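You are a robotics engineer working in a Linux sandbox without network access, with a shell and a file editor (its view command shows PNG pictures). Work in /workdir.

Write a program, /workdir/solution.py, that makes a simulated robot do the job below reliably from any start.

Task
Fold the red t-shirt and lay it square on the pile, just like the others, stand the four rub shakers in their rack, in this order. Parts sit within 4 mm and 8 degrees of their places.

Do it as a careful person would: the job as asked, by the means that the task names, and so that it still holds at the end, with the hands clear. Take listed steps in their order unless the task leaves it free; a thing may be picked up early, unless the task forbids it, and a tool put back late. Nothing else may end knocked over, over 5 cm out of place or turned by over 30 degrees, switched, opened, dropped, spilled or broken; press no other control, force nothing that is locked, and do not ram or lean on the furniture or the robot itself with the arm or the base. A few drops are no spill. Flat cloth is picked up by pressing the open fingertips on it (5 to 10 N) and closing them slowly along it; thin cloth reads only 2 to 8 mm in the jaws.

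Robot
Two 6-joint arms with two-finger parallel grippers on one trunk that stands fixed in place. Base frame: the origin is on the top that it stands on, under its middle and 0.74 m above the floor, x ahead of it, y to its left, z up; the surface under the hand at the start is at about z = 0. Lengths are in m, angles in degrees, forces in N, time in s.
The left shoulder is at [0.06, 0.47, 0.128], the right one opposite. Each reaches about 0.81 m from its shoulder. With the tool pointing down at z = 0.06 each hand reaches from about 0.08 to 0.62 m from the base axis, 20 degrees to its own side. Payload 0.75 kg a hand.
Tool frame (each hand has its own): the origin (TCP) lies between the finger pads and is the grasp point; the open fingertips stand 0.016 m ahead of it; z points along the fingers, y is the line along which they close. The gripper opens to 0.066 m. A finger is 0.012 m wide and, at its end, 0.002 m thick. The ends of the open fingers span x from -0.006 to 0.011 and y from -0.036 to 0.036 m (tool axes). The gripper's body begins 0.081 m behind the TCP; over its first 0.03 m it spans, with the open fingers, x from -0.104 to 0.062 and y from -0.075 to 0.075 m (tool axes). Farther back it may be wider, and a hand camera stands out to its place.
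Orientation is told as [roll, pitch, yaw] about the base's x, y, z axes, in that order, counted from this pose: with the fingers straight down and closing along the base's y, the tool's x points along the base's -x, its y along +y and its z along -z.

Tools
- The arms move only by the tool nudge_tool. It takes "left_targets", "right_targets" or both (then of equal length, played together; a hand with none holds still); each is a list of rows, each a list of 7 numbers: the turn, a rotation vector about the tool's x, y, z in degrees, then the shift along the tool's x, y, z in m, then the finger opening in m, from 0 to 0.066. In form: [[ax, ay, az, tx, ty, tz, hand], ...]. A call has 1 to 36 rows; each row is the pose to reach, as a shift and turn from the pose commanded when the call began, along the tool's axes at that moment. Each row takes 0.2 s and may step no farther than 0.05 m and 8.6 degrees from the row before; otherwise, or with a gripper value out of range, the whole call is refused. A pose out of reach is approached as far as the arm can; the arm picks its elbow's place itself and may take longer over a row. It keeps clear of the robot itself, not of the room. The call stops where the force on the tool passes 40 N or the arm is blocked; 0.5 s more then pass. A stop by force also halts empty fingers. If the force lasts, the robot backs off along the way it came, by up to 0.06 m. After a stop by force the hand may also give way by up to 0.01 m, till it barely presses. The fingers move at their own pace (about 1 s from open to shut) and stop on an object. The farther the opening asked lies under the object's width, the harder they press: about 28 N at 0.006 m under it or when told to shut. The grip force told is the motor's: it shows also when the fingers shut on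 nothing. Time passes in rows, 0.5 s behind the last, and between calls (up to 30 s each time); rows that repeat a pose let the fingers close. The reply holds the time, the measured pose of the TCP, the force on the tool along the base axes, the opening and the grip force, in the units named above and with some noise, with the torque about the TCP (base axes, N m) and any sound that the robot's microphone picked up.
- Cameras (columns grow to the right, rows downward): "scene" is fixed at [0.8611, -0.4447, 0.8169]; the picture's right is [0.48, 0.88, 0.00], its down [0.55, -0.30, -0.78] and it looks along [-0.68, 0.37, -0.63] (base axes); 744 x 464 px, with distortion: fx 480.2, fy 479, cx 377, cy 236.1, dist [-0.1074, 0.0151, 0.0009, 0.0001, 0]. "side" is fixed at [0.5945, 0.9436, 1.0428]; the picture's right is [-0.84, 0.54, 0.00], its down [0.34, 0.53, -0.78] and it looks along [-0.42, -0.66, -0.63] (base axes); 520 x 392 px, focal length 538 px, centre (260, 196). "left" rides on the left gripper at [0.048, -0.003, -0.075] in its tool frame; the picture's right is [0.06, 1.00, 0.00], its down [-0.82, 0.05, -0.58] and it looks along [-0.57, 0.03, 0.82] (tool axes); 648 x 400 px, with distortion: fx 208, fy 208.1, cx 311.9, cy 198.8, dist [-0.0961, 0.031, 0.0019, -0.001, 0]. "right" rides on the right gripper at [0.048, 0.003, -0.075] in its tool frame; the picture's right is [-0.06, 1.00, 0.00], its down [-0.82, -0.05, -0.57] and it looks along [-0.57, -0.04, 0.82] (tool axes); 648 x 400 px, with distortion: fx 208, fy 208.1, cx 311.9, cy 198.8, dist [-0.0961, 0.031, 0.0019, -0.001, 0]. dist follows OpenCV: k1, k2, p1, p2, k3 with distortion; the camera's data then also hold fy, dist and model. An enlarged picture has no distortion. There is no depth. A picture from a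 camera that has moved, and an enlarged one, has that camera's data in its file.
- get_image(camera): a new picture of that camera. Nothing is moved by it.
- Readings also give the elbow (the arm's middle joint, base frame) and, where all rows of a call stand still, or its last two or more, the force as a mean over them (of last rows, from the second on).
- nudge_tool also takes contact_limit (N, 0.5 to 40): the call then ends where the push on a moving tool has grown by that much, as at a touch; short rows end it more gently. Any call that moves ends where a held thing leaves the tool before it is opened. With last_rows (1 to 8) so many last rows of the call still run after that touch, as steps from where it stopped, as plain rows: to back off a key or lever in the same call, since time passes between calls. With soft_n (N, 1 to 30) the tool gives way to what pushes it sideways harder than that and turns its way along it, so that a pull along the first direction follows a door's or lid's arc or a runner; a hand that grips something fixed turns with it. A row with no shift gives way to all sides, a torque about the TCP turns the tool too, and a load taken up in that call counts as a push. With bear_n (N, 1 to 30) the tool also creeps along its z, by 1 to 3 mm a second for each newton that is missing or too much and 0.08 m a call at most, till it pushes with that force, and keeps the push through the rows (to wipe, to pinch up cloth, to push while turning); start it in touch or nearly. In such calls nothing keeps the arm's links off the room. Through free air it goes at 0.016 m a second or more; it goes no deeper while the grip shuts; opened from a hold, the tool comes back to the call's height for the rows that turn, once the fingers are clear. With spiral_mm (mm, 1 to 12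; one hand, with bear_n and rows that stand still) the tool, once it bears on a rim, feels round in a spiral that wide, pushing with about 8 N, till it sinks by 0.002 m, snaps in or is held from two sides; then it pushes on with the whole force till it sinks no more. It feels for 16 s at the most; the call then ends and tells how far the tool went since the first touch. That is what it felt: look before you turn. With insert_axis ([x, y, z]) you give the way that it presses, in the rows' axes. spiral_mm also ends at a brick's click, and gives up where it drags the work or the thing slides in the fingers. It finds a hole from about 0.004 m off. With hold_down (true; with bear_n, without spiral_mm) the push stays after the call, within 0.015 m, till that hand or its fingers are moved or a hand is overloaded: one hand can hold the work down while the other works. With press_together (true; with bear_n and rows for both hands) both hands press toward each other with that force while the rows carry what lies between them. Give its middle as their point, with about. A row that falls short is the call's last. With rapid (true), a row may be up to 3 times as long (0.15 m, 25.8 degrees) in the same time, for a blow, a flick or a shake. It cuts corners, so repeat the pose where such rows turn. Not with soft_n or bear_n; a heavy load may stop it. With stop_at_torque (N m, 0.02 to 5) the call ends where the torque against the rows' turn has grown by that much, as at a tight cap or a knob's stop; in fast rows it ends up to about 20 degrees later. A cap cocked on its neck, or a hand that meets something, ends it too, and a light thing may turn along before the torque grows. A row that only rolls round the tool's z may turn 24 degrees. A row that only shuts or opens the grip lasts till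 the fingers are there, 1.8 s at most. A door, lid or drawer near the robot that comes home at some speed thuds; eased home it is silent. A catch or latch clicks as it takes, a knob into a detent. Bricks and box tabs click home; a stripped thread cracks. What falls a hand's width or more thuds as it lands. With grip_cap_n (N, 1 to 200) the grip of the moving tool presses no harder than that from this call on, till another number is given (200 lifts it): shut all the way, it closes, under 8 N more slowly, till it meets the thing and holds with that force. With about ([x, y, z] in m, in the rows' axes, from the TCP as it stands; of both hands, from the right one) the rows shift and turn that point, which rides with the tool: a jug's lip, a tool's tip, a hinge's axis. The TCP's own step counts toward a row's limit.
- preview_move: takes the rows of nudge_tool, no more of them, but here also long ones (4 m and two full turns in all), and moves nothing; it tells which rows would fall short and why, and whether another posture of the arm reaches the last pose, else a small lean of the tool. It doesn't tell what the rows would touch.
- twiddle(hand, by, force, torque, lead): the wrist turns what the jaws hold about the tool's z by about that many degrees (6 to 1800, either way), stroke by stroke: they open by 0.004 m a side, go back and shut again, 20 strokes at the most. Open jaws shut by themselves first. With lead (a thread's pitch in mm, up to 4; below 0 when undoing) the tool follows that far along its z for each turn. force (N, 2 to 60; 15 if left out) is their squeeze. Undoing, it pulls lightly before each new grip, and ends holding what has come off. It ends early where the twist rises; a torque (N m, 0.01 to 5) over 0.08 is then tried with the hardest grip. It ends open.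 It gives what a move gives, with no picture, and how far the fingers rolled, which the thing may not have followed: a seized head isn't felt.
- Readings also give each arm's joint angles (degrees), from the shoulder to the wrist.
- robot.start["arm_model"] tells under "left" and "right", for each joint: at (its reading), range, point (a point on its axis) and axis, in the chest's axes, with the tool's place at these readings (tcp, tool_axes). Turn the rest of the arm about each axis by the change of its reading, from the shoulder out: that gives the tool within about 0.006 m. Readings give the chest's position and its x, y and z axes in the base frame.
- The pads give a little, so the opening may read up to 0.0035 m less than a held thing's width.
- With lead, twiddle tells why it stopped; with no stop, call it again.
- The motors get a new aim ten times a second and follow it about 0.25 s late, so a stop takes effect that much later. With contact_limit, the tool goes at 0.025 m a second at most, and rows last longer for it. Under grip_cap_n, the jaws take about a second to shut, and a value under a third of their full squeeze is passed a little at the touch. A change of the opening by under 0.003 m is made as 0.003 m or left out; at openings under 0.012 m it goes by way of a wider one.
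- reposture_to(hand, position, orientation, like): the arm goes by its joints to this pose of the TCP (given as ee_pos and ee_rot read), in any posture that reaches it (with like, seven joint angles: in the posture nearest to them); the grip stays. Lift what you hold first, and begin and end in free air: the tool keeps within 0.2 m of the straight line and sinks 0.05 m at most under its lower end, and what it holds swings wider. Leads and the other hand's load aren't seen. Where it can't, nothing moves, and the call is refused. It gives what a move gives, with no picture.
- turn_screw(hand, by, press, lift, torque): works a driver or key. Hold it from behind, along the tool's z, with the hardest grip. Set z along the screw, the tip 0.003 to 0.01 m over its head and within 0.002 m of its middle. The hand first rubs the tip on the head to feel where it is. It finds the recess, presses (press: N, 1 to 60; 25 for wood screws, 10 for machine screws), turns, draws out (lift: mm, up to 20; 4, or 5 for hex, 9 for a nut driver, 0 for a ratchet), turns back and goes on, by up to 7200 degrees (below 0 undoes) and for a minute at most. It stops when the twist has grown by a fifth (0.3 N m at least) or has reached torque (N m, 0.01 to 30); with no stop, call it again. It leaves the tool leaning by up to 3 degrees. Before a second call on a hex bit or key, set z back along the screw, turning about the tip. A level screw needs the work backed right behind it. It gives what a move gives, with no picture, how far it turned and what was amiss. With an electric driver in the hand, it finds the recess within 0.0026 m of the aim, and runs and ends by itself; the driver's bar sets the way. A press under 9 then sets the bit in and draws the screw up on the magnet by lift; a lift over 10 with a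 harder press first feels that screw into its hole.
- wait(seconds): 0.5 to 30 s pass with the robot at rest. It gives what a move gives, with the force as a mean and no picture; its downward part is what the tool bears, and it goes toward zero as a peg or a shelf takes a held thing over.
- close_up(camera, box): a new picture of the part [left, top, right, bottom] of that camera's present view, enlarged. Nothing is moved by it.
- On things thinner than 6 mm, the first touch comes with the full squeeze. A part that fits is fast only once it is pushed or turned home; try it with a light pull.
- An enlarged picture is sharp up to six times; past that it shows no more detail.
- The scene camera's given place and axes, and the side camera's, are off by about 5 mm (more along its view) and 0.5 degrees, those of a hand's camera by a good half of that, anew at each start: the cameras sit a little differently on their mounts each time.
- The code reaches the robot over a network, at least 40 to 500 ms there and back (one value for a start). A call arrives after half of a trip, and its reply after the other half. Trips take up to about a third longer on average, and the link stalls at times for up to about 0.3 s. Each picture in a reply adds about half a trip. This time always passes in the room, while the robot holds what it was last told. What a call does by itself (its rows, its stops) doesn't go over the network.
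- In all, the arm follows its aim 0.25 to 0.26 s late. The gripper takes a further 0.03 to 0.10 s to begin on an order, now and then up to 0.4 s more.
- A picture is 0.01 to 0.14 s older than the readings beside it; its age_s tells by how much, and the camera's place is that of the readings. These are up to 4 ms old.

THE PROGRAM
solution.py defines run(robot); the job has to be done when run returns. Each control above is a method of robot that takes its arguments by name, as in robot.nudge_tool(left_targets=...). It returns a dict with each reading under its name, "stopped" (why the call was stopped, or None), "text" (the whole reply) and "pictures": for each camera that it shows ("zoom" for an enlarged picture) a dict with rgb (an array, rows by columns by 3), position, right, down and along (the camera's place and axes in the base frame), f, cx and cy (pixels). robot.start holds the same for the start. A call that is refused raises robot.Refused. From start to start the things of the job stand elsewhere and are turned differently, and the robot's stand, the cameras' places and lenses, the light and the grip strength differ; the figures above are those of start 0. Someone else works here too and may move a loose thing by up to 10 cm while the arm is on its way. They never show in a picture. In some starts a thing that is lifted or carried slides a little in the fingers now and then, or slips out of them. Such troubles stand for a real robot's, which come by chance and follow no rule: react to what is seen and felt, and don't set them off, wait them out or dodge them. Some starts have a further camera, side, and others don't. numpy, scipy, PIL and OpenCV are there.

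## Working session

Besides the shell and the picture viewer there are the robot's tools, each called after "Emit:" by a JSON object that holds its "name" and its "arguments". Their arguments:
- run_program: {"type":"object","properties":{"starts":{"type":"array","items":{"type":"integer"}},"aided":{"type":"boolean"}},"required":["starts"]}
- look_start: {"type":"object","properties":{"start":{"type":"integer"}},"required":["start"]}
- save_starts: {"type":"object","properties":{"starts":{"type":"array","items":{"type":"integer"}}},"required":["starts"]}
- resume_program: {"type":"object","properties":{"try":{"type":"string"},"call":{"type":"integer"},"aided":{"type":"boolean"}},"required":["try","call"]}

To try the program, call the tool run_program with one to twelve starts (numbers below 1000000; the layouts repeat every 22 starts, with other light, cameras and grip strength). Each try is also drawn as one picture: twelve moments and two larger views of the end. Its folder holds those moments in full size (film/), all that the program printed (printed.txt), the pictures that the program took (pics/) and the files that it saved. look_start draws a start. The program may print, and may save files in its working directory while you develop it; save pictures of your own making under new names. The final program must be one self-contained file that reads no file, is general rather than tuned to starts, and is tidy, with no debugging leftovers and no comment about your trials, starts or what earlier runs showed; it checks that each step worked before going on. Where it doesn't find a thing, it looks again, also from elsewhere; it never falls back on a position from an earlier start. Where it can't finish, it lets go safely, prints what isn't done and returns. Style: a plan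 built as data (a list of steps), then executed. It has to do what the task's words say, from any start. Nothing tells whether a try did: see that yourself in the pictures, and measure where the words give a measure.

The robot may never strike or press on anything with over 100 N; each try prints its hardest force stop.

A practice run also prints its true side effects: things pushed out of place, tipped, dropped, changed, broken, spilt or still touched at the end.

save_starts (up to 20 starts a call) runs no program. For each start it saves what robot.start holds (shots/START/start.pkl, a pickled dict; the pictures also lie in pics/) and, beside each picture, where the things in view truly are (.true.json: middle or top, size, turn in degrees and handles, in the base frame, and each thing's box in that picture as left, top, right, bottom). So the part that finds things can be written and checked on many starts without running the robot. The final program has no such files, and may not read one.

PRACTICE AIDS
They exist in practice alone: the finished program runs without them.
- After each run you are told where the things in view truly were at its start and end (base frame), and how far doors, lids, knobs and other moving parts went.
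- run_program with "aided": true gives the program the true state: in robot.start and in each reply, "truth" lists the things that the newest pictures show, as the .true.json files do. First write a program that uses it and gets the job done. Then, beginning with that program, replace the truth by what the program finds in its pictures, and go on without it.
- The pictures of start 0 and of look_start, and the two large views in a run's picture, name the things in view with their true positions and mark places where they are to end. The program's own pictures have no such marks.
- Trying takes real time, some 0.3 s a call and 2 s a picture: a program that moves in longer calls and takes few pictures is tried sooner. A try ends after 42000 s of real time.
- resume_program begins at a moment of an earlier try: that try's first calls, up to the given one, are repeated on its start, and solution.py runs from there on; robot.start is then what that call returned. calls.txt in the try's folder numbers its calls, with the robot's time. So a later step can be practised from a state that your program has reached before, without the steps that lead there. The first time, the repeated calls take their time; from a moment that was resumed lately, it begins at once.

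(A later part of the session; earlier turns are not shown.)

```bash
cd /workdir/dev; cat f_find.py g_shake.py
```

```text
# ---------------------------------------------------------------- finding the shakers

SHAKER_RADIUS, SHAKER_HEIGHT = 0.023, 0.092
RACK_SIDE, RACK_FLOOR, RACK_TOP, RING_PITCH, RING_RADIUS = 0.156, 0.012, 0.028, 0.08, 0.031
EDGE_BIAS = 0.7            # pixels by which blur eats into a dark thing's outline
# Spots on a shaker: along its axis, toward the camera and sideways, from its middle.
BAND_SPOTS = np.array([(0.025, 0.02, side) for side in (-0.011, 0, 0.011)])
JAR_SPOTS = np.array([(along, 0.018, side) for along in (-0.03, -0.005) for side in (-0.012, 0.012)])
CAP_SPOTS = np.array([(0.04, 0.018, -0.012), (0.04, 0.018, 0.012), (0.046, 0.01, 0), (0.046, -0.008, 0)])
BESIDE_SPOTS = np.array([(along, 0, side) for along in (-0.01, 0.025, 0.043) for side in (-0.035, 0.035)])


@dataclass(eq=False)
class Shaker:
    centre: np.ndarray
    axis: np.ndarray          # from its foot to its cap

    @property
    def stands(self):
        return self.axis[2] > 0.7

    @property
    def pose(self):
        return pose(self.centre, np.eye(3) if self.stands else turn(Z, bearing(self.axis)) @ turn(Y, 90))


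def standing_at(foot):
    return Shaker(foot + SHAKER_HEIGHT / 2 * Z, Z)


def shaker_votes(view, centres, axis):
    """How much a view looks like a shaker at each centre: from -1 to 1, and 0 where it is hidden."""
    front = view.pose[:3, 3] - centres
    front = front - np.outer(front @ axis, axis)
    front /= np.linalg.norm(front, axis=1, keepdims=True)
    axes = np.stack([np.broadcast_to(axis, front.shape), front, np.cross(axis, front)], 1)
    band, jar, cap, beside = (
        np.nan_to_num(view.sample(view.kinds, centres[:, None] + spots @ axes)).mean(1)
        for spots in (BAND_SPOTS, JAR_SPOTS, CAP_SPOTS, BESIDE_SPOTS))
    orange, black, table, red = range(4)
    alike = cap[:, black] * band[:, orange] * (jar[:, orange] + 0.7 * jar[:, table])
    apart = 0.3 + 0.7 * (beside[:, table] + beside[:, red])
    return alike * apart - 0.3 * (cap[:, table] + cap[:, red]) * (band[:, table] + band[:, red])


def spot_shakers(views, floor, known):
    """Rough places of further shakers that the views show, standing or lying, the likeliest first."""
    grid = np.stack(np.meshgrid(np.arange(-0.17, 0.56, 0.006), np.arange(-0.75, 0.75, 0.006), [0.0]), -1)[:, :, 0]
    grid[..., 2] = floor(grid)
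    found = []
    for height, axes in ((SHAKER_HEIGHT / 2, [Z]), (SHAKER_RADIUS, map(heading, range(0, 360, 15)))):
        # Only places that lie beside something orange in two views are worth the work.
        near = sum(cv2.dilate(np.nan_to_num(view.sample(view.orange(), grid + height * Z)), np.ones((11, 11)))
                   for view in views)
        centres = (grid + height * Z)[near > 1.5][:30000]
        for axis in axes if len(centres) else ():
            votes = sum(shaker_votes(view, centres, axis) for view in views)
            found += [(vote, Shaker(centre, axis)) for vote, centre in zip(votes[votes > 0.35], centres[votes > 0.35])]
    shakers = list(known)
    for _, shaker in sorted(found, key=lambda entry: -entry[0]):
        if all(gap(shaker.centre, other.centre) > 0.052 for other in shakers):
            shakers.append(shaker)
    return shakers[len(known):]


def cap_cover(view, place):
    """Share of the top of the cap that looks black, as it does if a shaker has this pose."""
    spots = np.array([[radius * heading(angle) + SHAKER_HEIGHT / 2 * Z for angle in range(0, 360, 10)]
                      for radius in (0.01, 0.016, 0.02)])
    return float(np.nan_to_num(view.sample(view.black(), spots @ place[:3, :3].T + place[:3, 3])).mean())


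def solid_distance(excess):
    """Signed distance from a solid, given by how much points pass its bounds along each of its axes."""
    return np.minimum(excess.max(0), 0) + np.linalg.norm(np.maximum(excess, 0), axis=0)


def to_cylinder(points, radius=SHAKER_RADIUS, height=SHAKER_HEIGHT):
    return solid_distance(np.stack([np.hypot(points[..., 0], points[..., 1]) - radius, abs(points[..., 2]) - height / 2]))


def to_rack(points):
    plate = abs(points - RACK_FLOOR / 2 * Z) - [RACK_SIDE / 2, RACK_SIDE / 2, RACK_FLOOR / 2]
    ring = np.concatenate([abs(points[..., :2]) - RING_PITCH / 2, points[..., 2:] - RACK_TOP / 2], -1)
    return np.minimum(solid_distance(np.moveaxis(plate, -1, 0)), to_cylinder(ring, RING_RADIUS, RACK_TOP))


def fit_solid(view, pixels, distance_to, place, spreads, axis=Z, reach=0.015):
    """Shift a solid, and turn it about an axis, till the rays through its outline's pixels graze it.

    Returns its pose and the pixels that fit. The spreads say how far each shift and the turn may go.
    """
    rays = view.rays(pixels) @ view.pose[:3, :3].T
    rays /= np.linalg.norm(rays, axis=1, keepdims=True)
    eye, change, fitted = view.pose[:3, 3], np.zeros(4), place
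    prior = np.diag(1 / np.square(spreads))
    for share in (1, 0.6, 0.4, 0.25, 0.16, 0.1, 0.07, 0.07, 0.07):
        depths = rays @ (fitted[:3, 3] - eye)
        points = eye + rays[:, None] * (depths[:, None] + np.arange(-0.1, 0.1, 0.001))[..., None]
        local = (points - fitted[:3, 3]) @ fitted[:3, :3]
        local = local[np.arange(len(rays)), distance_to(local).argmin(1)]
        misses = distance_to(local) + EDGE_BIAS * depths / view.focal[0]
        normals = np.stack([distance_to(local + 5e-4 * way) - distance_to(local - 5e-4 * way) for way in (X, Y, Z)], -1)
        normals = normals @ fitted[:3, :3].T
        normals -= (normals * rays).sum(1, keepdims=True) * rays
        normals /= np.linalg.norm(normals, axis=1, keepdims=True) + 1e-9
        slopes = np.c_[normals, np.radians(np.cross(local @ fitted[:3, :3].T, normals) @ axis)]
        weights = 0.05 / (share * reach) ** 2 * np.maximum(1 - (misses / (2 * share * reach)) ** 2, 0) ** 2
        weighted = slopes * weights[:, None]
        change += np.linalg.solve(weighted.T @ slopes + prior, weighted.T @ misses - prior @ change)
        fitted = pose(place[:3, 3] + change[:3], turn(axis, change[3]) @ place[:3, :3])
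        near = abs(misses) < 3 * reach
        pixels, rays, misses = pixels[near], rays[near], misses[near]
    return fitted, pixels[abs(misses) < 0.1 * reach]


def fit_shaker(view, guess, height_spread=0.004):
    """Exact place of a shaker from its outline in a close view; None if too little of that shows."""
    pixels = np.vstack([view.outline(view.black(), -160 * view.warmth, ~view.black()),
                        view.outline(view.orange(), -view.colour[..., 2], view.table())])
    place, fitting = fit_solid(view, pixels, to_cylinder, guess.pose, [0.02, 0.02, height_spread, 15])
    cap = guess.centre + 0.4 * SHAKER_HEIGHT * guess.axis
    shown = len(fitting) * np.linalg.norm(cap - view.pose[:3, 3]) / (np.pi * SHAKER_RADIUS * view.focal[0])
    return Shaker(place[:3, 3], place[:3, 2]) if shown > 0.3 else None


def fit_rack(view, guess):
    """Exact frame of the rack from its outline in a close view; None if too little of that shows."""
    pixels = view.outline(view.brown(), -view.colour[..., 2], view.table())
    place, fitting = fit_solid(view, pixels, to_rack, pose(guess.origin, turn(Z, guess.yaw)), [0.015, 0.015, 0.003, 8])
    rack = Frame(place[:3, 3], bearing(place[:3, 0]))
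    seen = abs(rack.local(view.on_plane(view.rays(fitting), RACK_FLOOR)[0]))
    return rack if min((seen[:, 0] > seen[:, 1]).sum(), (seen[:, 0] < seen[:, 1]).sum()) >= 10 else None


# ---------------------------------------------------------------- what stands on the table

PILE_OUTLINE = rectangle(0.199, 0.18)
PILE_HEIGHT = 0.06
PILE_TOP = 0.095           # with the shirt on it
RINGS = rectangle(RING_PITCH, RING_PITCH)[[3, 0, 2, 1]]
# Left hand's views of its half of the table (the right's are mirrored): x, y, distance, yaw, lean, toward.
SURVEY_VIEWS = ((0.12, 0.26, 0.40, -90, 0, 0), (0.25, 0.47, 0.40, 0, 0, 0),
                (0.20, 0.45, 0.36, 0, 20, 180), (0.36, 0.35, 0.45, 0, 0, 0))
FURTHER_VIEWS = ((0.34, 0.10, 0.40, -30, 20, -60), (0.10, 0.66, 0.38, 90, 0, 0), (0.00, 0.28, 0.36, -90, 20, -120),
                 (0.42, 0.52, 0.36, 0, 20, 20))
BASE = Frame(np.zeros(3), 0.0)


def look_round(rig, stations):
    views = [view for station in stations for view in look_from_both_sides(rig, BASE, *station)]
    return views + [rig.look(camera) for camera in rig.fixed_cameras]


def spot_pile(views):
    """Rough frame of the pile, which is red and lies round a yellow flame; or None."""
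    grid = np.stack(np.meshgrid(np.arange(0.0, 0.6, 0.006), np.arange(-0.7, 0.7, 0.006), [PILE_HEIGHT]), -1)[:, :, 0]
    votes = cv2.blur(sum(np.nan_to_num(view.sample(view.yellow(), grid)) for view in views), (5, 5))
    if votes.max() < 0.5:
        return None
    return spot(views, View.cloth, PILE_OUTLINE, PILE_HEIGHT - 0.01, around(grid.reshape(-1, 3)[votes.argmax()], 0.16))


def around(middle, radius):
    return lambda points: np.linalg.norm((points - middle)[..., :2], axis=-1) < radius


class Table:
    """Where the things of the job were last seen."""

    def __init__(self, rig):
        self.rig = rig
        self.pile = self.rack = None
        self.loose = []              # shakers that are not in the rack
        self.filled = []             # rings that hold one

    def is_known(self):
        return bool(self.pile and self.rack) and len(self.loose) + len(self.filled) == len(RINGS)

    def survey(self):
        """Find the pile, the rack and all shakers, looking further afield if one of them is missing."""
        views = []
        for stations in (SURVEY_VIEWS, FURTHER_VIEWS):
            views += look_round(self.rig, stations)
            self.pile = self.pile or spot_pile(views)
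            self.rack = spot(views, View.brown, rectangle(RACK_SIDE, RACK_SIDE), RACK_FLOOR) or self.rack
            if self.pile and self.rack:
                self.inspect_rack()
                seated = [standing_at(self.ring(index)) for index in self.filled]
                self.loose = spot_shakers(views, self.floor, seated)[:len(RINGS) - len(seated)]
                if self.is_known():
                    return
        if not (self.pile and self.rack):
            raise Mishap("the pile or the rack cannot be found")

    def inspect_rack(self):
        """Measure the rack from above, and see which of its rings a shaker sits in."""
        rig, hand = self.rig, self.rig.nearer_hand(self.rack.origin)
        offsets = {}
        for distance in (0.3, 0.215):
            rig.travel({hand: rig.arms[hand].viewpoint(self.rack.point(-0.02, 0, RACK_FLOOR), distance,
                                                       pointing_down(self.rack.yaw))}, grip=WIDE_OPEN)
            view = rig.look(hand)
            rack = fit_rack(view, self.rack)
            if not rack:
                raise Mishap("the rack is not where it was")
            self.rack = rack
            for index in range(len(RINGS)):
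                seat = standing_at(self.ring(index))
                seen = fit_shaker(view, seat, height_spread=0.012)
                if seen:
                    offsets[index] = seen.centre - seat.centre
        self.filled = [index for index, offset in offsets.items() if np.hypot(*offset[:2]) < 0.01 and offset[2] < 0.008]

    def ring(self, index):
        return self.rack.point(*RINGS[index], RACK_FLOOR + self.rack.origin[2])

    def floor(self, points):
        """Height of what a shaker would rest on at some points."""
        on_rack = (abs(self.rack.local(points)) < RACK_SIDE / 2).all(-1)
        on_pile = (abs(self.pile.local(points)) < PILE_OUTLINE.max(0)).all(-1)
        return 0.025 * on_rack + 0.08 * on_pile

    def obstacles(self, but=None):
        """Upright cylinders that cover what stands on the table: rows of x, y, radius and top."""
        rows = [(*arm.shoulder[:2], radius, top) for arm in self.rig.arms.values()
                for radius, top in ((0.105, 0.02), (0.07, 0.2))]
        rows += [(0.0, 0.0, 0.05, 1.0)]
        rows += [(*self.pile.point(*corner)[:2], 0.068, PILE_TOP) for corner in PILE_OUTLINE / 2]
        rows += [(*self.ring(index)[:2], 0.05, RACK_TOP) for index in range(len(RINGS))]
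        rows += [(*self.ring(index)[:2], SHAKER_RADIUS, RACK_FLOOR + SHAKER_HEIGHT) for index in self.filled]
        rows += [(*shaker.centre[:2], SHAKER_RADIUS, shaker.centre[2] + SHAKER_HEIGHT / 2) if shaker.stands
                 else (*shaker.centre[:2], 0.05, shaker.centre[2] + SHAKER_RADIUS)
                 for shaker in self.loose if shaker is not but]
        return np.array(rows)

    def free_spots(self, arm, near, but, allowed=lambda spot: True):
        """Bare places within an arm's easy reach, the nearest to a point first."""
        obstacles = self.obstacles(but)
        spots = [np.array([x, y, 0.0]) for x in np.arange(-0.03, 0.46, 0.025) for y in np.arange(-0.65, 0.66, 0.025)]
        spots = [spot for spot in spots if 0.18 < arm.distance(spot) < 0.54 and allowed(spot)
                 and (np.linalg.norm(spot[:2] - obstacles[:, :2], axis=1) - obstacles[:, 2]).min() > 0.065]
        return sorted(spots, key=lambda spot: gap(spot, near))[:120]


# ---------------------------------------------------------------- handling shakers

GRIP_HEIGHT = 0.066        # of the TCP over a shaker's foot
STAND_OFF = 0.065          # from the last look to the grasp
SLIDE_ROOM = 0.045         # a shaker that slides farther than this has left the fingers
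HANDOVER_PLACE = np.array([0.24, 0.0, 0.0])
UPRIGHT_LEANS = (0, -12, 12, -24, 24)
LYING_LEANS = (-45, 45, -55, 55, -65, 65, -73, 73)
CROSSWISE_LEANS = (-90, 90, -78, 78, -105, 105, -120, 120)
# Points that bound the open hand and the wrist, in the tool's frame.
HAND_POINTS = np.array([(x, side * y, z) for side in (-1, 1) for x, y, z in (
    (0, 0.036, 0.016), (0, 0.044, -0.01), (0, 0.058, -0.045), (0, 0.075, -0.081), (0.04, 0.075, -0.081),
    (0.07, 0.02, -0.07), (-0.104, 0.03, -0.081), (-0.05, 0.03, -0.081),
    (0.035, 0.035, -0.14), (-0.035, 0.035, -0.14), (0.035, 0.035, -0.21), (-0.035, 0.035, -0.21))])


def clearance(target, obstacles):
    """Room between the open hand and the obstacles or the table."""
    points = HAND_POINTS @ target[:3, :3].T + target[:3, 3]
    beside = np.linalg.norm(points[:, None, :2] - obstacles[:, :2], axis=2) - obstacles[:, 2]
    return min(np.maximum(beside, points[:, 2:] - obstacles[:, 3]).min(), points[:, 2].min() + 0.005)


def grasp_pose(shaker, roll, lean):
    """Tool pose round a shaker: rolled about its axis, and leaning from it about the line of the fingers."""
    return shaker.pose @ pose((GRIP_HEIGHT - SHAKER_HEIGHT / 2) * Z, pointing_down(roll) @ turn(Y, lean))


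def backed_off(target):
    return shifted(target, -STAND_OFF * target[:3, 2])


def grasps(arm, shaker, leans, obstacles):
    """The rolls and leans within reach that leave the hand some room, the best first."""
    options = []
    for roll in arm.outward(shaker.centre) + np.arange(-150, 151, 10) if shaker.stands else (0, 180):
        for lean in leans:
            target = grasp_pose(shaker, roll, lean)
            room = min(clearance(target, obstacles), clearance(backed_off(target), obstacles))
            if room > -0.002 and all(map(arm.reaches, (target, backed_off(target), shifted(target, 0.11 * Z)))):
                strain = 1e-4 * abs(lean) + 0.002 * abs(arm.joints(target)[5])
                options.append((min(room, 0.022) - strain, roll, lean))
    return [option[1:] for option in sorted(options, reverse=True)]


def first_place(arm, goals, lean, obstacles):
    """The first of some goals that a shaker held with this lean can be put at, with the grasp there; or None."""
    return next(((goal, roll, lean) for goal in goals for roll, _ in grasps(arm, goal, [lean], obstacles)), None)


def plan_move(arm, shaker, feet, obstacles):
    """A grasp, and the place that it leads to. A lying shaker that cannot be stood up
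    from where it lies is laid in the open first, with its cap away from the arm."""
    lying = (Shaker(foot + SHAKER_RADIUS * Z, heading(arm.outward(foot) + aside))
             for foot in feet for aside in (0, 60, -60))
    ways = [(UPRIGHT_LEANS if shaker.stands else LYING_LEANS, [standing_at(foot) for foot in feet[:30]])]
    if not shaker.stands:
        ways.append((CROSSWISE_LEANS, [goal for goal in lying if grasps(arm, goal, LYING_LEANS[:2], obstacles)]))
    for leans, goals in ways:
        for grasp in grasps(arm, shaker, leans, obstacles):
            place = first_place(arm, goals, grasp[1], obstacles)
            if place:
                return grasp, place
    raise Mishap("a shaker cannot be got at")


def carrying_path(arm, start, end, obstacles, lowest):
    """Poses that swing a held shaker round the arm's base, no higher than the things on the way demand."""
    shares = np.linspace(0, 1, 25)
    ends = [place[:3, 3] for place in (start, end)]
    bearings = np.interp(shares, [0, 1], [arm.outward(point) for point in ends])
    distances = np.interp(shares, [0, 1], [arm.distance(point) for point in ends])
    low = obstacles[obstacles[:, 3] < 0.15]
    path = []
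    for joints, angle, distance in zip(np.linspace(arm.joints(start), arm.joints(end), len(shares)), bearings, distances):
        point = arm.shoulder + distance * heading(angle)
        gaps = np.linalg.norm(point[:2] - low[:, :2], axis=1) - low[:, 2]
        foot = max(lowest, (low[:, 3] + SLIDE_ROOM - 4 * np.maximum(gaps - 0.045, 0)).max())
        swung = arm.chain(joints)[2]
        place = pose(at_height(point, GRIP_HEIGHT + foot), turn(Z, angle - arm.outward(swung[:3, 3])) @ swung[:3, :3])
        path.append(arm.upright(tip_of(place), place[:3, :3]))
    return path


class ShakerWork:
    """Moves shakers out of the way, from arm to arm and into the rack."""

    def __init__(self, rig, table, in_the_way):
        self.rig, self.table, self.in_the_way = rig, table, in_the_way

    def look_again(self):
        self.rig.let_go()
        self.table.survey()

    def _blocking(self):
        return [shaker for shaker in self.table.loose if self.in_the_way(shaker.centre, 0.0) or not shaker.stands]

    def _check_count(self):
        if not self.table.is_known():
            raise Mishap("a shaker is missing")

    def are_clear(self):
        self._check_count()
        return not self._blocking()

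    def clear_one(self):
        shaker = self._blocking()[0]
        self._shift(self.rig.nearer_hand(shaker.centre), shaker, shaker.centre,
                    lambda spot: not self.in_the_way(spot, 0.015))

    def are_racked(self):
        self.table.inspect_rack()
        self._check_count()
        return not self.table.loose

    def advance_one(self):
        """Put a shaker into the rack; or first stand it up, or pass it over by way of the table."""
        hand = self.rig.nearer_hand(self.table.rack.origin)
        arm = self.rig.arms[hand]
        shaker = min(self.table.loose, key=lambda loose: (
            gap(loose.centre, self.table.rack.origin) > 0.12, loose.stands, arm.distance(loose.centre)))
        helper = self.rig.nearer_hand(shaker.centre)
        if shaker.stands and arm.distance(shaker.centre) < 0.56:
            self._rack(hand, shaker)
        else:
            self._shift(helper, shaker, shaker.centre if helper == hand else HANDOVER_PLACE)
            self.rig.rest(helper)

    def _shift(self, hand, shaker, near, allowed=lambda spot: True):
        """Stand a shaker on the bare table, as near to a point as may be."""
        place = self._fetch(hand, shaker, self.table.free_spots(self.rig.arms[hand], near, shaker, allowed))
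        if place:
            self._set_down(hand, shaker, *place)

    def _rack(self, hand, shaker):
        table = self.table
        place = self._fetch(hand, shaker, [table.ring(index) for index in range(len(RINGS))
                                           if index not in table.filled])
        if place and self._insert(hand, grasp_pose(*place)):
            self._let_go(hand)
            table.loose.remove(shaker)
        elif place:
            self._put_aside(hand, shaker, place[2])

    def _fetch(self, hand, shaker, feet):
        """Pick a shaker up and bring it over the first of some places that suits; returns that place.
        If it slides in the fingers, it is put aside for a new grasp, and there is no such place."""
        rig, arm, obstacles = self.rig, self.rig.arms[hand], self.table.obstacles(shaker)
        rig.make_room_for(hand)
        grasp, place = self._take_aim(hand, shaker, feet, obstacles)
        target = grasp_pose(shaker, *grasp)
        rig.follow({hand: [blend(backed_off(target), target, 0.25), target]}, step=0.012)
        rig.settle({hand: target}, tolerance=0.0015)
        rig.set_grip([hand], [0.0])
        self._check_hold(hand)
        held = np.linalg.inv(target) @ shaker.pose
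        cover = cap_cover(rig.look(hand), rig.where(hand) @ held)
        path = carrying_path(arm, target, grasp_pose(*place), obstacles, 0.03 if shaker.stands else 0.11)
        for _ in self._carry(hand, path):
            if shaker.stands and cap_cover(rig.look(hand), rig.where(hand) @ held) < cover - 0.12:
                print("a shaker has slid in the fingers; taking it anew")
                self._put_aside(hand, shaker, grasp[1])
                return None
        return place

    def _take_aim(self, hand, shaker, feet, obstacles):
        """Bring the open hand before a shaker, and look till the shaker is seen to stay where it is."""
        rig = self.rig
        for _ in range(4):
            grasp, place = plan_move(rig.arms[hand], shaker, feet, obstacles)
            rig.travel({hand: backed_off(grasp_pose(shaker, *grasp))}, grip=WIDE_OPEN)
            seen = fit_shaker(rig.look(hand), shaker, 0.012 if self.table.floor(shaker.centre) else 0.004)
            if not seen:
                break
            moved = np.linalg.norm(seen.centre - shaker.centre)
            shaker.centre, shaker.axis = seen.centre, seen.axis
            if moved < 0.012:
                return grasp, place
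        raise Mishap("a shaker is not where it was")

    def _carry(self, hand, path):
        """Follow a path with a shaker in short legs, and yield after each."""
        steps = self.rig.even_steps([self.rig.where(hand), *path])
        for first in range(0, len(steps), 5):
            arrived = self.rig.follow({hand: steps[first:first + 5]}, step=0.03)
            self._check_hold(hand)
            if not arrived:
                self.rig.follow({hand: steps[first:first + 5][-1:]}, step=0.02)
            yield

    def _check_hold(self, hand):
        if not 0.036 < self.rig.opening(hand) < 0.051:
            raise Mishap("the hand has no hold of its shaker")

    def _lower(self, hand, target):
        """Go down gently to a pose or till something is touched; returns how far above the pose that is."""
        self.rig.follow({hand: [target]}, step=0.004, contact_limit=7)
        self._check_hold(hand)
        return self.rig.where(hand)[2, 3] - target[2, 3]

    def _insert(self, hand, seat):
        """Lower a held shaker into a ring, feeling for the opening if it meets the rim."""
        rig = self.rig
        entry = shifted(seat, (RACK_TOP - RACK_FLOOR + 0.007) * Z)
        above = self._lower(hand, entry)
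        if above > 0.012:
            return False
        if above < 0.003:
            rig.settle({hand: entry}, tolerance=0.0012)
        if self._lower(hand, shifted(seat, -0.004 * Z)) < 0.011:
            return True
        rig.set_grip([hand], [0.0] * 10, bear_n=6, spiral_mm=5, insert_axis=(-rig.arms[hand].read[2, :3]).tolist())
        self._check_hold(hand)
        return rig.where(hand)[2, 3] - seat[2, 3] < 0.007

    def _put_aside(self, hand, shaker, lean):
        """Stand a held shaker on the nearest bare place."""
        arm, here, obstacles = self.rig.arms[hand], self.rig.where(hand), self.table.obstacles(shaker)
        place = first_place(arm, map(standing_at, self.table.free_spots(arm, here[:3, 3], shaker)), lean, obstacles)
        if not place:
            raise Mishap("there is no room to put a shaker down")
        for _ in self._carry(hand, carrying_path(arm, here, grasp_pose(*place), obstacles, SLIDE_ROOM)):
            pass
        self._set_down(hand, shaker, *place)

    def _set_down(self, hand, shaker, goal, roll, lean):
        """Lower a held shaker to the table, let go and see that it stays there."""
        self._lower(hand, shifted(grasp_pose(goal, roll, lean), -0.007 * Z))
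        self._let_go(hand)
        seen = fit_shaker(self.rig.look(hand), goal)
        if not seen:
            raise Mishap("a shaker is not where it was put")
        shaker.centre, shaker.axis = seen.centre, seen.axis

    def _let_go(self, hand):
        self.rig.resume_from_reading(hand)
        self.rig.set_grip([hand], [WIDE_OPEN])
        self.rig.follow({hand: [backed_off(self.rig.where(hand))]}, step=0.02)
```

```bash
cd /workdir/dev; cat h_shirt.py i_plan.py; cat t6.py
```

```text
# ---------------------------------------------------------------- moving the pile

# Half of the outline of a folded shirt on the pile: u runs from its collar to its fold.
HALF_FOLDED = np.array([(-0.087, 0.0), (-0.089, 0.03), (-0.095, 0.045), (-0.083, 0.056), (-0.076, 0.076),
                        (-0.06, 0.087), (0.0, 0.086), (0.08, 0.08), (0.09, 0.072), (0.095, 0.0)])
FOLDED = np.vstack([HALF_FOLDED, (HALF_FOLDED * [1, -1])[-2:0:-1]])
# Both hands reach the pile here, and the folded shirt waits just in front of it.
MEETING_PLACE = Frame(np.array([0.405, 0.04, 0.0]), 0.0)
WAITING_PLACE = Frame(MEETING_PLACE.point(-0.228, 0), 0.0)


def route(start, goal):
    """Frames that take the pile from one place to another, round the corner of the waiting shirt."""
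    far = max(start, goal, key=lambda frame: gap(frame.origin, MEETING_PLACE.origin))
    aside = far.origin[1] - MEETING_PLACE.origin[1]
    corner = Frame(MEETING_PLACE.point(0, aside - 0.03 * np.sign(aside)), 0.6 * far.yaw)
    stops = [start, corner, goal] if abs(goal.origin[1] - start.origin[1]) > 0.12 else [start, goal]
    return [start] + [first.toward(second, share) for first, second in zip(stops, stops[1:]) for share in (0.5, 1)]


class PileWork:
    """Brings the pile within reach of both hands, and back to where it was."""

    def __init__(self, rig, table):
        self.rig, self.table = rig, table
        self.home = None             # set once the pile has been taken from its place
        self.height = PILE_HEIGHT    # of its top

    def look(self):
        rig, pile = self.rig, self.table.pile
        hand = rig.nearer_hand(pile.origin)
        rig.make_room_for(hand)
        rig.travel({hand: rig.arms[hand].viewpoint(pile.point(-0.02, 0, self.height), 0.36, pointing_down(pile.yaw))},
                   grip=WIDE_OPEN)
        return rig.look(hand)

    def measure(self):
        """Find the pile's frame from straight above it."""
        height = self.height - 0.01
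        for _ in range(3):
            view, before = self.look(), self.table.pile
            pile = track(before, cloth_outline([view], before, height), FOLDED, lambda local: (abs(local) < 0.135).all(1))
            points = pile.local(cloth_outline([view], pile, height))
            if np.mean(abs(to_outline(points[(abs(points) < 0.135).all(1)], FOLDED)[0]) < 0.015) < 0.6:
                raise Mishap("the pile is not where it was")
            self.table.pile = pile
            if gap(pile.origin, before.origin) < 0.025:
                return

    def look_again(self):
        self.rig.let_go()
        views = [self.look()] + [self.rig.look(camera) for camera in self.rig.fixed_cameras]
        near, on_shirt = around(self.table.pile.origin, 0.25), around(WAITING_PLACE.origin, 0.1)
        self.table.pile = spot(views, View.cloth, PILE_OUTLINE, self.height - 0.01,
                               lambda points: near(points) & ~on_shirt(points)) or self.table.pile
        self.measure()

    def is_fetched(self):
        self.measure()
        return self.table.pile.is_near(MEETING_PLACE, 0.02, 7)

    def fetch(self):
        pile = self.table.pile
        steer(self.rig, self.rig.nearer_hand(pile.origin), route(pile, MEETING_PLACE), self.height, 7)
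        self.home, self.table.pile = self.home or pile, MEETING_PLACE

    def is_home(self):
        self.measure()
        return not self.home or self.table.pile.is_near(self.home, 0.028, 16)

    def slide_back(self):
        """The pile trails the fingers, so they go and turn a little farther than it should."""
        pile, home = self.table.pile, self.home
        beyond = Frame(home.origin + 0.016 * unit(home.origin - pile.origin), pile.yaw + 1.4 * (home.yaw - pile.yaw))
        steer(self.rig, self.rig.nearer_hand(home.origin), route(pile, beyond), self.height, 16)
        self.table.pile = home


# ---------------------------------------------------------------- folding the shirt

# Left hand's views of the flat shirt (the right's are mirrored): u, v, distance, yaw, lean, toward.
CALIBRATION_VIEWS = (
    (0.35, 0.00, 0.36, -120, 35, -80), (0.35, 0.16, 0.36, -60, 35, -140), (0.06, 0.11, 0.41, 0, 35, -90),
    (0.09, 0.00, 0.35, 0, 20, -60), (0.21, 0.14, 0.33, 10, 25, 10), (0.33, 0.08, 0.30, 30, 35, -160))
HEM = PATTERN[:, 0].max()
STATIONS = (0.04, 0.12, 0.2, 0.28, 0.36)       # where along the shirt its width is measured
PACKAGE = rectangle(0.19, 0.18)                # the shirt folded in half
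FOLD_LINE = 0.085
# Ways of the fingertips from a pinch to where the cloth is laid: u, v toward the hand's own side, and height.
SLEEVE_WAY = ((0.121, 0.205, 0.004), (0.109, 0.15, 0.066), (0.101, 0.096, 0.12), (0.104, 0.031, 0.062),
              (0.116, -0.013, 0.022))
HEM_CORNER_WAY = ((0.368, 0.06, 0.04), (0.376, 0.03, 0.018))
# Way of the fold up onto the pile: u in the pile's frame, and height.
CLIMB = ((-0.14, 0.1), (-0.12, 0.17), (-0.085, 0.19), (-0.03, 0.195), (0.02, 0.17), (0.056, 0.125), (0.078, 0.082))
COLLAR_END = 0.01
COLLAR_ARC = 0.8


def leaning_inward(frame, hand):
    """Tool rotation that closes along a frame's u and leaves room for the other hand."""
    inward = frame.yaw - 90.0 * SIDE[hand]
    return pointing_down(inward, 28, inward)


class ShirtWork:
    """Folds the shirt's sides in and its collar over its hem, turns it round and draws it onto the pile."""

    def __init__(self, rig, table, pile_work):
        self.rig, self.table, self.pile_work = rig, table, pile_work
        self.frame = None            # of the open shirt at its neck; once halved, of its middle
        self.shape = PATTERN         # its outline in that frame
        self.points = None           # that outline as last seen
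        self.halved = self.laid = False
        self.faults = []

    def is_found(self):
        return self.frame is not None

    def find(self):
        """Find the shirt, and use its known outline to measure the errors of both arms."""
        rig = self.rig
        views = [rig.look(camera) for camera in (*rig.fixed_cameras, *HANDS)]
        frame = spot(views, View.red, PATTERN, CLOTH_HEIGHT)
        frame = frame or spot(views + look_round(rig, SURVEY_VIEWS + FURTHER_VIEWS), View.red, PATTERN, CLOTH_HEIGHT)
        if not frame:
            raise Mishap("the shirt cannot be found")
        views = [view for station in CALIBRATION_VIEWS for view in look_from_both_sides(rig, frame, *station)]
        frame, fits = calibrate(list(rig.arms.values()), views, frame)
        if min(fits) < 0.7:
            for arm in rig.arms.values():
                arm.error = np.zeros_like(arm.error)
            raise Mishap("the pictures do not agree on the shirt's outline")
        self.frame = frame

    def in_the_way(self, point, margin):
        """Whether the shirt, the pile or the hands that move them sweep a point."""
        shirt = self.frame
        patches = [(Frame(shirt.point(0.19, 0), shirt.yaw), 0.31, 0.235),
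                   (Frame(shirt.point(0.135, 0), shirt.yaw), 0.115, 0.315), (WAITING_PLACE, 0.15, 0.225)]
        patches += [(frame, 0.145, 0.135) for frame in route(self.table.pile, MEETING_PLACE)]
        return any((abs(frame.local(point)) < [length + margin, width + margin]).all()
                   for frame, length, width in patches)

    def _middle(self):
        """Frame of the shirt's middle, pointing away from the robot."""
        return Frame(self.frame.point(0 if self.halved else 0.19, 0), (self.frame.yaw + 90) % 180 - 90)

    def _look(self):
        return look_from_both_sides(self.rig, self._middle(), 0, 0, 0.42, -90, 25, -90)

    def _outline(self, views, height):
        pile = [self.table.pile.world(share * PILE_OUTLINE, z) for share in (0.6, 1.1) for z in (0, PILE_HEIGHT)]
        return cloth_outline(views, self._middle(), height, hidden=pile)

    def look_again(self):
        self.pile_work.look_again()
        if not self.laid:
            views = self._look() + [self.rig.look(camera) for camera in self.rig.fixed_cameras]
            on_pile = around(self.table.pile.origin, 0.12)
            self.frame = spot(views, View.cloth, self.shape, 0.01, lambda points: ~on_pile(points),
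                              self.frame.yaw) or self.frame

    def _measure_open(self, changed_side=0):
        points = self._outline(self._look(), 0.005)
        self.frame = track(self.frame, points, self.shape, lambda local: (local[:, 1] * changed_side < 0.06)
                           & (abs(local[:, 1]) < 0.27) & (local[:, 0] < 0.45))
        self.points = self.frame.local(points)

    def _measure_halved(self):
        """Set the frame on the halved shirt's middle and square with its fold and sides."""
        views = self._look()
        points = self._outline(views, 0.01)
        for _ in range(2):
            self.frame = track(self.frame, points, PACKAGE, lambda local: (abs(local) < 0.13).all(1))
        self.points = self.frame.local(points)
        if flame_in(views, self.frame, 0.025) is None or np.mean((abs(self.points) < 0.13).all(1)) < 0.85:
            raise Mishap("the shirt does not lie folded with its print on top")

    def _overhang(self, hand):
        """The point of the outline that lies farthest out on a hand's side; v counts toward that side."""
        points = self.points * [1, SIDE[hand]]
        points = points[points[:, 1] < np.where(points[:, 0] < 0.2, 0.26, 0.2)]
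        return np.median(points[np.argsort(points[:, 1])[-3:]], 0)

    def side_is_in(self, hand):
        side = SIDE[hand]
        self._measure_open(side)
        if self._overhang(hand)[1] < 0.2:
            widths = [edge(self.points, 1, side * 0.1, (u - 0.015, u + 0.015), 0.06) for u in STATIONS]
            own = np.vstack([HALF_PATTERN[:7] * [1, side], [(0.008, widths[0])], np.c_[STATIONS, widths], [(HEM, widths[-1])]])
            other = self.shape[self.shape[:, 1] * side < 0]
            self.shape = np.vstack([own, other] if side > 0 else [other, own[::-1]])
        return self._overhang(hand)[1] < FOLD_LINE + 0.028

    def fold_side(self, hand):
        """Lay the sleeve inward, or else the corner of the hem, or else whatever still sticks out."""
        u, v = self._overhang(hand)
        if v > 0.2:
            self._fold_over(hand, SLEEVE_WAY, 32)
        elif u > 0.27:
            self._fold_over(hand, ((u, v - 0.011, 0.004), (u + 0.01, 0.1, 0.045), *HEM_CORNER_WAY), 0)
        else:
            self._fold_over(hand, ((u, v - 0.011, 0.004), (u, FOLD_LINE, v - 0.07), (u, 2 * FOLD_LINE - v, 0.022)), 0)

    def _fold_over(self, hand, way, twist):
        """Pinch the cloth at the first point of a way and lay it at the last, twisting the hand meanwhile."""
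        arm, side, shirt = self.rig.arms[hand], SIDE[hand], self.frame
        inward = heading(shirt.yaw - side * 90)
        tips = [shirt.point(u, side * v, height) for u, v, height in way]
        twists = np.interp([v for _, v, _ in way], [way[-1][1], way[0][1]], [twist, -twist])
        rotations = [pointing_down(shirt.yaw + side * angle) for angle in twists]
        pinch(self.rig, {hand: arm.level_jaws(tips[0], rotations[0])}, 0.03, {hand: inward})
        carry_cloth(self.rig, {hand: list(map(arm.upright, tips[1:], rotations[1:]))}, inward)

    def is_halved(self):
        if self.halved:
            self._measure_halved()
        else:
            self._measure_open()
        return self.halved

    def fold_in_half(self):
        """Lay the shoulders on the hem, which brings the collar and the print on top."""
        shirt, points = self.frame, self.points
        u, end = 0.016, edge(points, 0, HEM, (-0.03, 0.03)) - COLLAR_END
        shoulders, hems = ({hand: edge(points, 1, side * FOLD_LINE, band) for hand, side in SIDE.items()}
                           for band in ((0.02, 0.06), (0.3, 0.37)))
        drift = (sum(hems.values()) - sum(shoulders.values())) / 2
        peak = COLLAR_ARC * (end - u) / 2 - 0.006
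        targets, paths, inward = {}, {}, {}
        for hand, side in SIDE.items():
            arm, rotation, v = self.rig.arms[hand], leaning_inward(shirt, hand), shoulders[hand] - side * 0.012
            targets[hand] = arm.level_jaws(shirt.point(u, v, 0.012), rotation)
            paths[hand] = [arm.upright(shirt.point(u + share * (end - u), v + share * drift,
                                                   0.012 + 0.016 * share + peak * (1 - abs(2 * share - 1))), rotation)
                           for share in (0.25, 0.5, 0.75, 1.0)]
            inward[hand] = heading(shirt.yaw - side * 30)
        pinch(self.rig, targets, 0.04, inward)
        carry_cloth(self.rig, paths, heading(shirt.yaw))
        self.frame, self.shape, self.halved = Frame(shirt.point(HEM - 0.075, 0), shirt.yaw + 180), PACKAGE, True

    def is_turned(self):
        self._measure_halved()
        return self.frame.is_near(WAITING_PLACE, 0.02, 8)

    def turn_round(self):
        """Slide the halved shirt to its waiting place, turning its collar toward the robot."""
        start, hand = self.frame, self.rig.nearer_hand(self.frame.origin)
        spin = wrap(WAITING_PLACE.yaw - start.yaw)
        if abs(spin) > 120:
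            spin = -SIDE[hand] * (-SIDE[hand] * spin % 360)
        steer(self.rig, hand, [Frame(start.toward(WAITING_PLACE, share).origin,
                                     start.yaw + 1.06 * spin * np.clip((share - 0.1) / 0.7, 0, 1))
                               for share in np.linspace(0, 1, 11)], 0.014, 4)
        self.frame = WAITING_PLACE

    def is_laid(self):
        if not self.laid:
            self._measure_halved()
            return False
        pile, view = self.table.pile, self.pile_work.look()
        points = pile.local(cloth_outline([view], pile, PILE_HEIGHT + 0.01))
        off = abs(abs(np.percentile(points, [1, 99], axis=0)) - PILE_OUTLINE.max(0)).max()
        if off > 0.06 or flame_in([view], pile, PILE_TOP) is None:
            raise Mishap("the shirt does not lie on the pile")
        if off > 0.025:
            self.faults.append(f"an edge of the shirt lies {off:.3f} m from the pile's")
        return True

    def lay_on_pile(self):
        """Draw the shirt onto the pile, unless one of them must first be brought back in line."""
        if not self.table.pile.is_near(MEETING_PLACE, 0.035, 12):
            self.pile_work.fetch()
            self.pile_work.measure()
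        elif not self.frame.is_near(WAITING_PLACE, 0.035, 15):
            self.turn_round()
        else:
            self._draw_onto_pile()

    def _draw_onto_pile(self):
        """Lift the fold with both hands, high enough not to drag the pile, and lay it on the pile's."""
        arms, shirt, pile = self.rig.arms, self.frame, self.table.pile
        fold = edge(self.points, 0, 0.095, (-0.06, 0.06), 0.03)
        left, right = (edge(self.points, 1, side * 0.09, (fold - 0.05, fold - 0.015)) for side in (1, -1))
        spread = (left - right) / 2 - 0.02
        start = Frame(shirt.point(fold - 0.018, (left + right) / 2), shirt.yaw)
        bars = [Frame(pile.point(u, share * pile.local(start.origin)[1]), pile.yaw + share * wrap(shirt.yaw - pile.yaw))
                for (u, _), share in zip(CLIMB, (0.8, 0.3) + (0,) * len(CLIMB))]
        paths = {hand: [arms[hand].upright(bar.point(0, side * spread, height), leaning_inward(bar, hand))
                        for bar, (_, height) in zip(bars, CLIMB)] for hand, side in SIDE.items()}
        pinch(self.rig, {hand: arms[hand].level_jaws(start.point(0, side * spread, 0.018), leaning_inward(start, hand))
                         for hand, side in SIDE.items()}, 0.046, dict.fromkeys(HANDS, -heading(shirt.yaw)))
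        carry_cloth(self.rig, paths, heading(pile.yaw))
        self.laid, self.pile_work.height = True, PILE_HEIGHT + 0.016


# ---------------------------------------------------------------- the plan

@dataclass
class Step:
    name: str
    is_done: Callable          # looks, and tells whether the step's aim is reached
    act: Callable              # works toward that aim
    look_again: Callable       # frees the hands and finds things anew after a mishap
    tries: int = 5


def execute(step):
    """Look and act in turn till the step is seen to be done; False if it never is."""
    upset = False
    for tries_left in range(step.tries, -1, -1):
        try:
            if upset:
                step.look_again()
            upset = False
            if step.is_done():
                return True
            if tries_left:
                step.act()
        except Mishap as mishap:
            print(f"{step.name}: {mishap}")
            upset = True
    return False


def run(robot):
    rig = Rig(robot)
    table = Table(rig)
    pile = PileWork(rig, table)
    shirt = ShirtWork(rig, table, pile)
    shakers = ShakerWork(rig, table, shirt.in_the_way)
    put_pile_back = Step("slide the pile back to its place", pile.is_home, pile.slide_back, pile.look_again)
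    plan = [
        Step("find the shirt", shirt.is_found, shirt.find, rig.let_go, 3),
        Step("find the pile, the rack and the shakers", table.is_known, table.survey, rig.let_go, 3),
        Step("stand the shakers out of the way", shakers.are_clear, shakers.clear_one, shakers.look_again, 12),
        *(Step(f"fold the shirt's {hand} side in", partial(shirt.side_is_in, hand), partial(shirt.fold_side, hand),
               shirt.look_again) for hand in HANDS),
        Step("fold the shirt in half", shirt.is_halved, shirt.fold_in_half, shirt.look_again),
        Step("turn the shirt round", shirt.is_turned, shirt.turn_round, shirt.look_again),
        Step("slide the pile to the shirt", pile.is_fetched, pile.fetch, pile.look_again),
        Step("lay the shirt on the pile", shirt.is_laid, shirt.lay_on_pile, shirt.look_again),
        put_pile_back,
        Step("stand the shakers in the rack", shakers.are_racked, shakers.advance_one, shakers.look_again, 18),
    ]
    while plan and execute(plan[0]):
        plan.pop(0)
    if pile.home and put_pile_back in plan[1:] and execute(put_pile_back):
        plan.remove(put_pile_back)
    try:
        rig.let_go()
    except Mishap as mishap:
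        print(f"Not done: take the hands away ({mishap})")
    for line in [f"Not done: {step.name}" for step in plan] + [f"Not neat: {fault}" for fault in shirt.faults]:
        print(line)
"kinematic dry run of the whole plan with ideal perception; prints worst hand clearance from shakers"
from fake import *
os.chdir('/workdir/dev'); src=''.join(open(f).read() for f in sorted(glob.glob('[a-i]_*.py')))
for i in map(int,sys.argv[1:]):
    g={'__name__':'__main__'}; exec(compile(src,'sol','exec'),g); T=truth(i); F=g['Frame']; r=Sim(i); W=dict(filled=[],step='',sh=None); worst={}
    class V0:
        def __init__(s,p,arm=None): s.told=pose(p['position'],np.array([p['right'],p['down'],p['along']]).T); s.arm=arm
        red=brown=cloth=table=lambda s:np.zeros((9,9),bool)
    g['View']=V0; sf=tframe([t for t in T if t['name']=='red t-shirt'][0]); p=max([t for t in T if t['name'].startswith('folded')],key=lambda t:t['centre'][2]); k=[t for t in T if t['name']=='display rack'][0]
    g['spot']=lambda v,c,cs,*a:F(sf.origin,sf.yaw) if len(cs)>20 else F(at_height(k['centre'],0),0)
    g['calibrate']=lambda a,v,f:(f,[1,1]); g['spot_pile']=lambda v:F(at_height(p['centre'],0),p['yaw']-90); g['track']=lambda f,*a:f
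    g['spot_shakers']=lambda *a:[g['Shaker'](np.array(t['centre']),Z) for t in T if t['name']=='rub shaker']
    g['fit_rack']=lambda v,f:f; g['cap_cover']=lambda *a:1; g['flame_in']=lambda *a:np.zeros(2)
    g['fit_shaker']=lambda v,s,h=0,height_spread=None:s if height_spread is None or any(gap(s.centre,q)<.01 for q in W['filled']) else None
    def dense(C): return np.vstack([np.linspace(a,b,int(np.linalg.norm(a-b)/.004)+2) for a,b in zip(C,np.roll(C,-1,0))])
    def outline(views,mid,h,hidden=None):
        s=W.get('shirt')
        if hidden is None: return mid.world(dense(FOLDED))[:,:2]
        if s.halved: return s.frame.world(dense(rectangle(.19,.175)))[:,:2]
        P=dense(PATTERN)
        for hand,side in SIDE.items():
            n=W.get(hand,0); v=P[:,1]*side
            if n: P[:,1]=side*np.minimum(v,np.where(n==1,np.interp(P[:,0],[.2,.34,.386],[.085,.14,.09]),.085))
        return s.frame.world(P)[:,:2]
    g['cloth_outline']=outline
    def pre(c,name,f):
        old=getattr(c,name) if not isinstance(c,dict) else c[name]
        def new(*a,**k): f(*a); return old(*a,**k)
        c.__setitem__(name,new) if isinstance(c,dict) else setattr(c,name,new)
    pre(g['ShirtWork'],'find',lambda s:W.update(shirt=s)); pre(g['ShirtWork'],'fold_side',lambda s,h:W.update({h:W.get(h,0)+1}))
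    pre(g['ShakerWork'],'_insert',lambda s,h,seat:W['filled'].append(seat[:3,3])); pre(g['ShakerWork'],'_fetch',lambda s,h,sh,f:(W.update(sh=sh),W.setdefault('moves',[]).append((W['step'][10:22],h[0],sh.centre[:2].round(2).tolist()))))
    pre(g,'execute',lambda st:(W.update(step=st.name,sh=None),setattr(r,'held',.045 if 'shakers' in st.name else .003)))
    old=r.nudge_tool
    def nt(**k):
        n=len(r.tr); o=old(**k); s=W.get('shirt')
        if s and s.table.rack and s.table.loose:
            ob=s.table.obstacles(W['sh']); ob=ob[(ob[:,2]==SHAKER_RADIUS)|(ob[:,3]==RACK_TOP)|(ob[:,3]>.15)]
            for t in r.tr[n:]:
                for h in HANDS:
                    P=HAND_POINTS@t[h][:3,:3].T+t[h][:3,3]; c=np.maximum(np.linalg.norm(P[:,None,:2]-ob[:,:2],axis=2)-ob[:,2],P[:,2:]-ob[:,3]); j=c.min(0).argmin()
                    if c.min()<worst.get(W['step'],(.015,))[0]: worst[W['step']]=(round(c.min(),3),h[0],ob[j].round(2).tolist())
        return o
    r.nudge_tool=nt; t0=time.time(); g['run'](r)
    print(i,r.n,'calls',round(r.r['clock']),'s; sep',min(np.linalg.norm((t['left']-t['right'])[:3,3]) for t in r.tr).round(3),'clear',[m[1:] for m in W['moves'] if 'out' in m[0]],len(W['moves']),str(worst).replace('np.float64',''),flush=True)
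```

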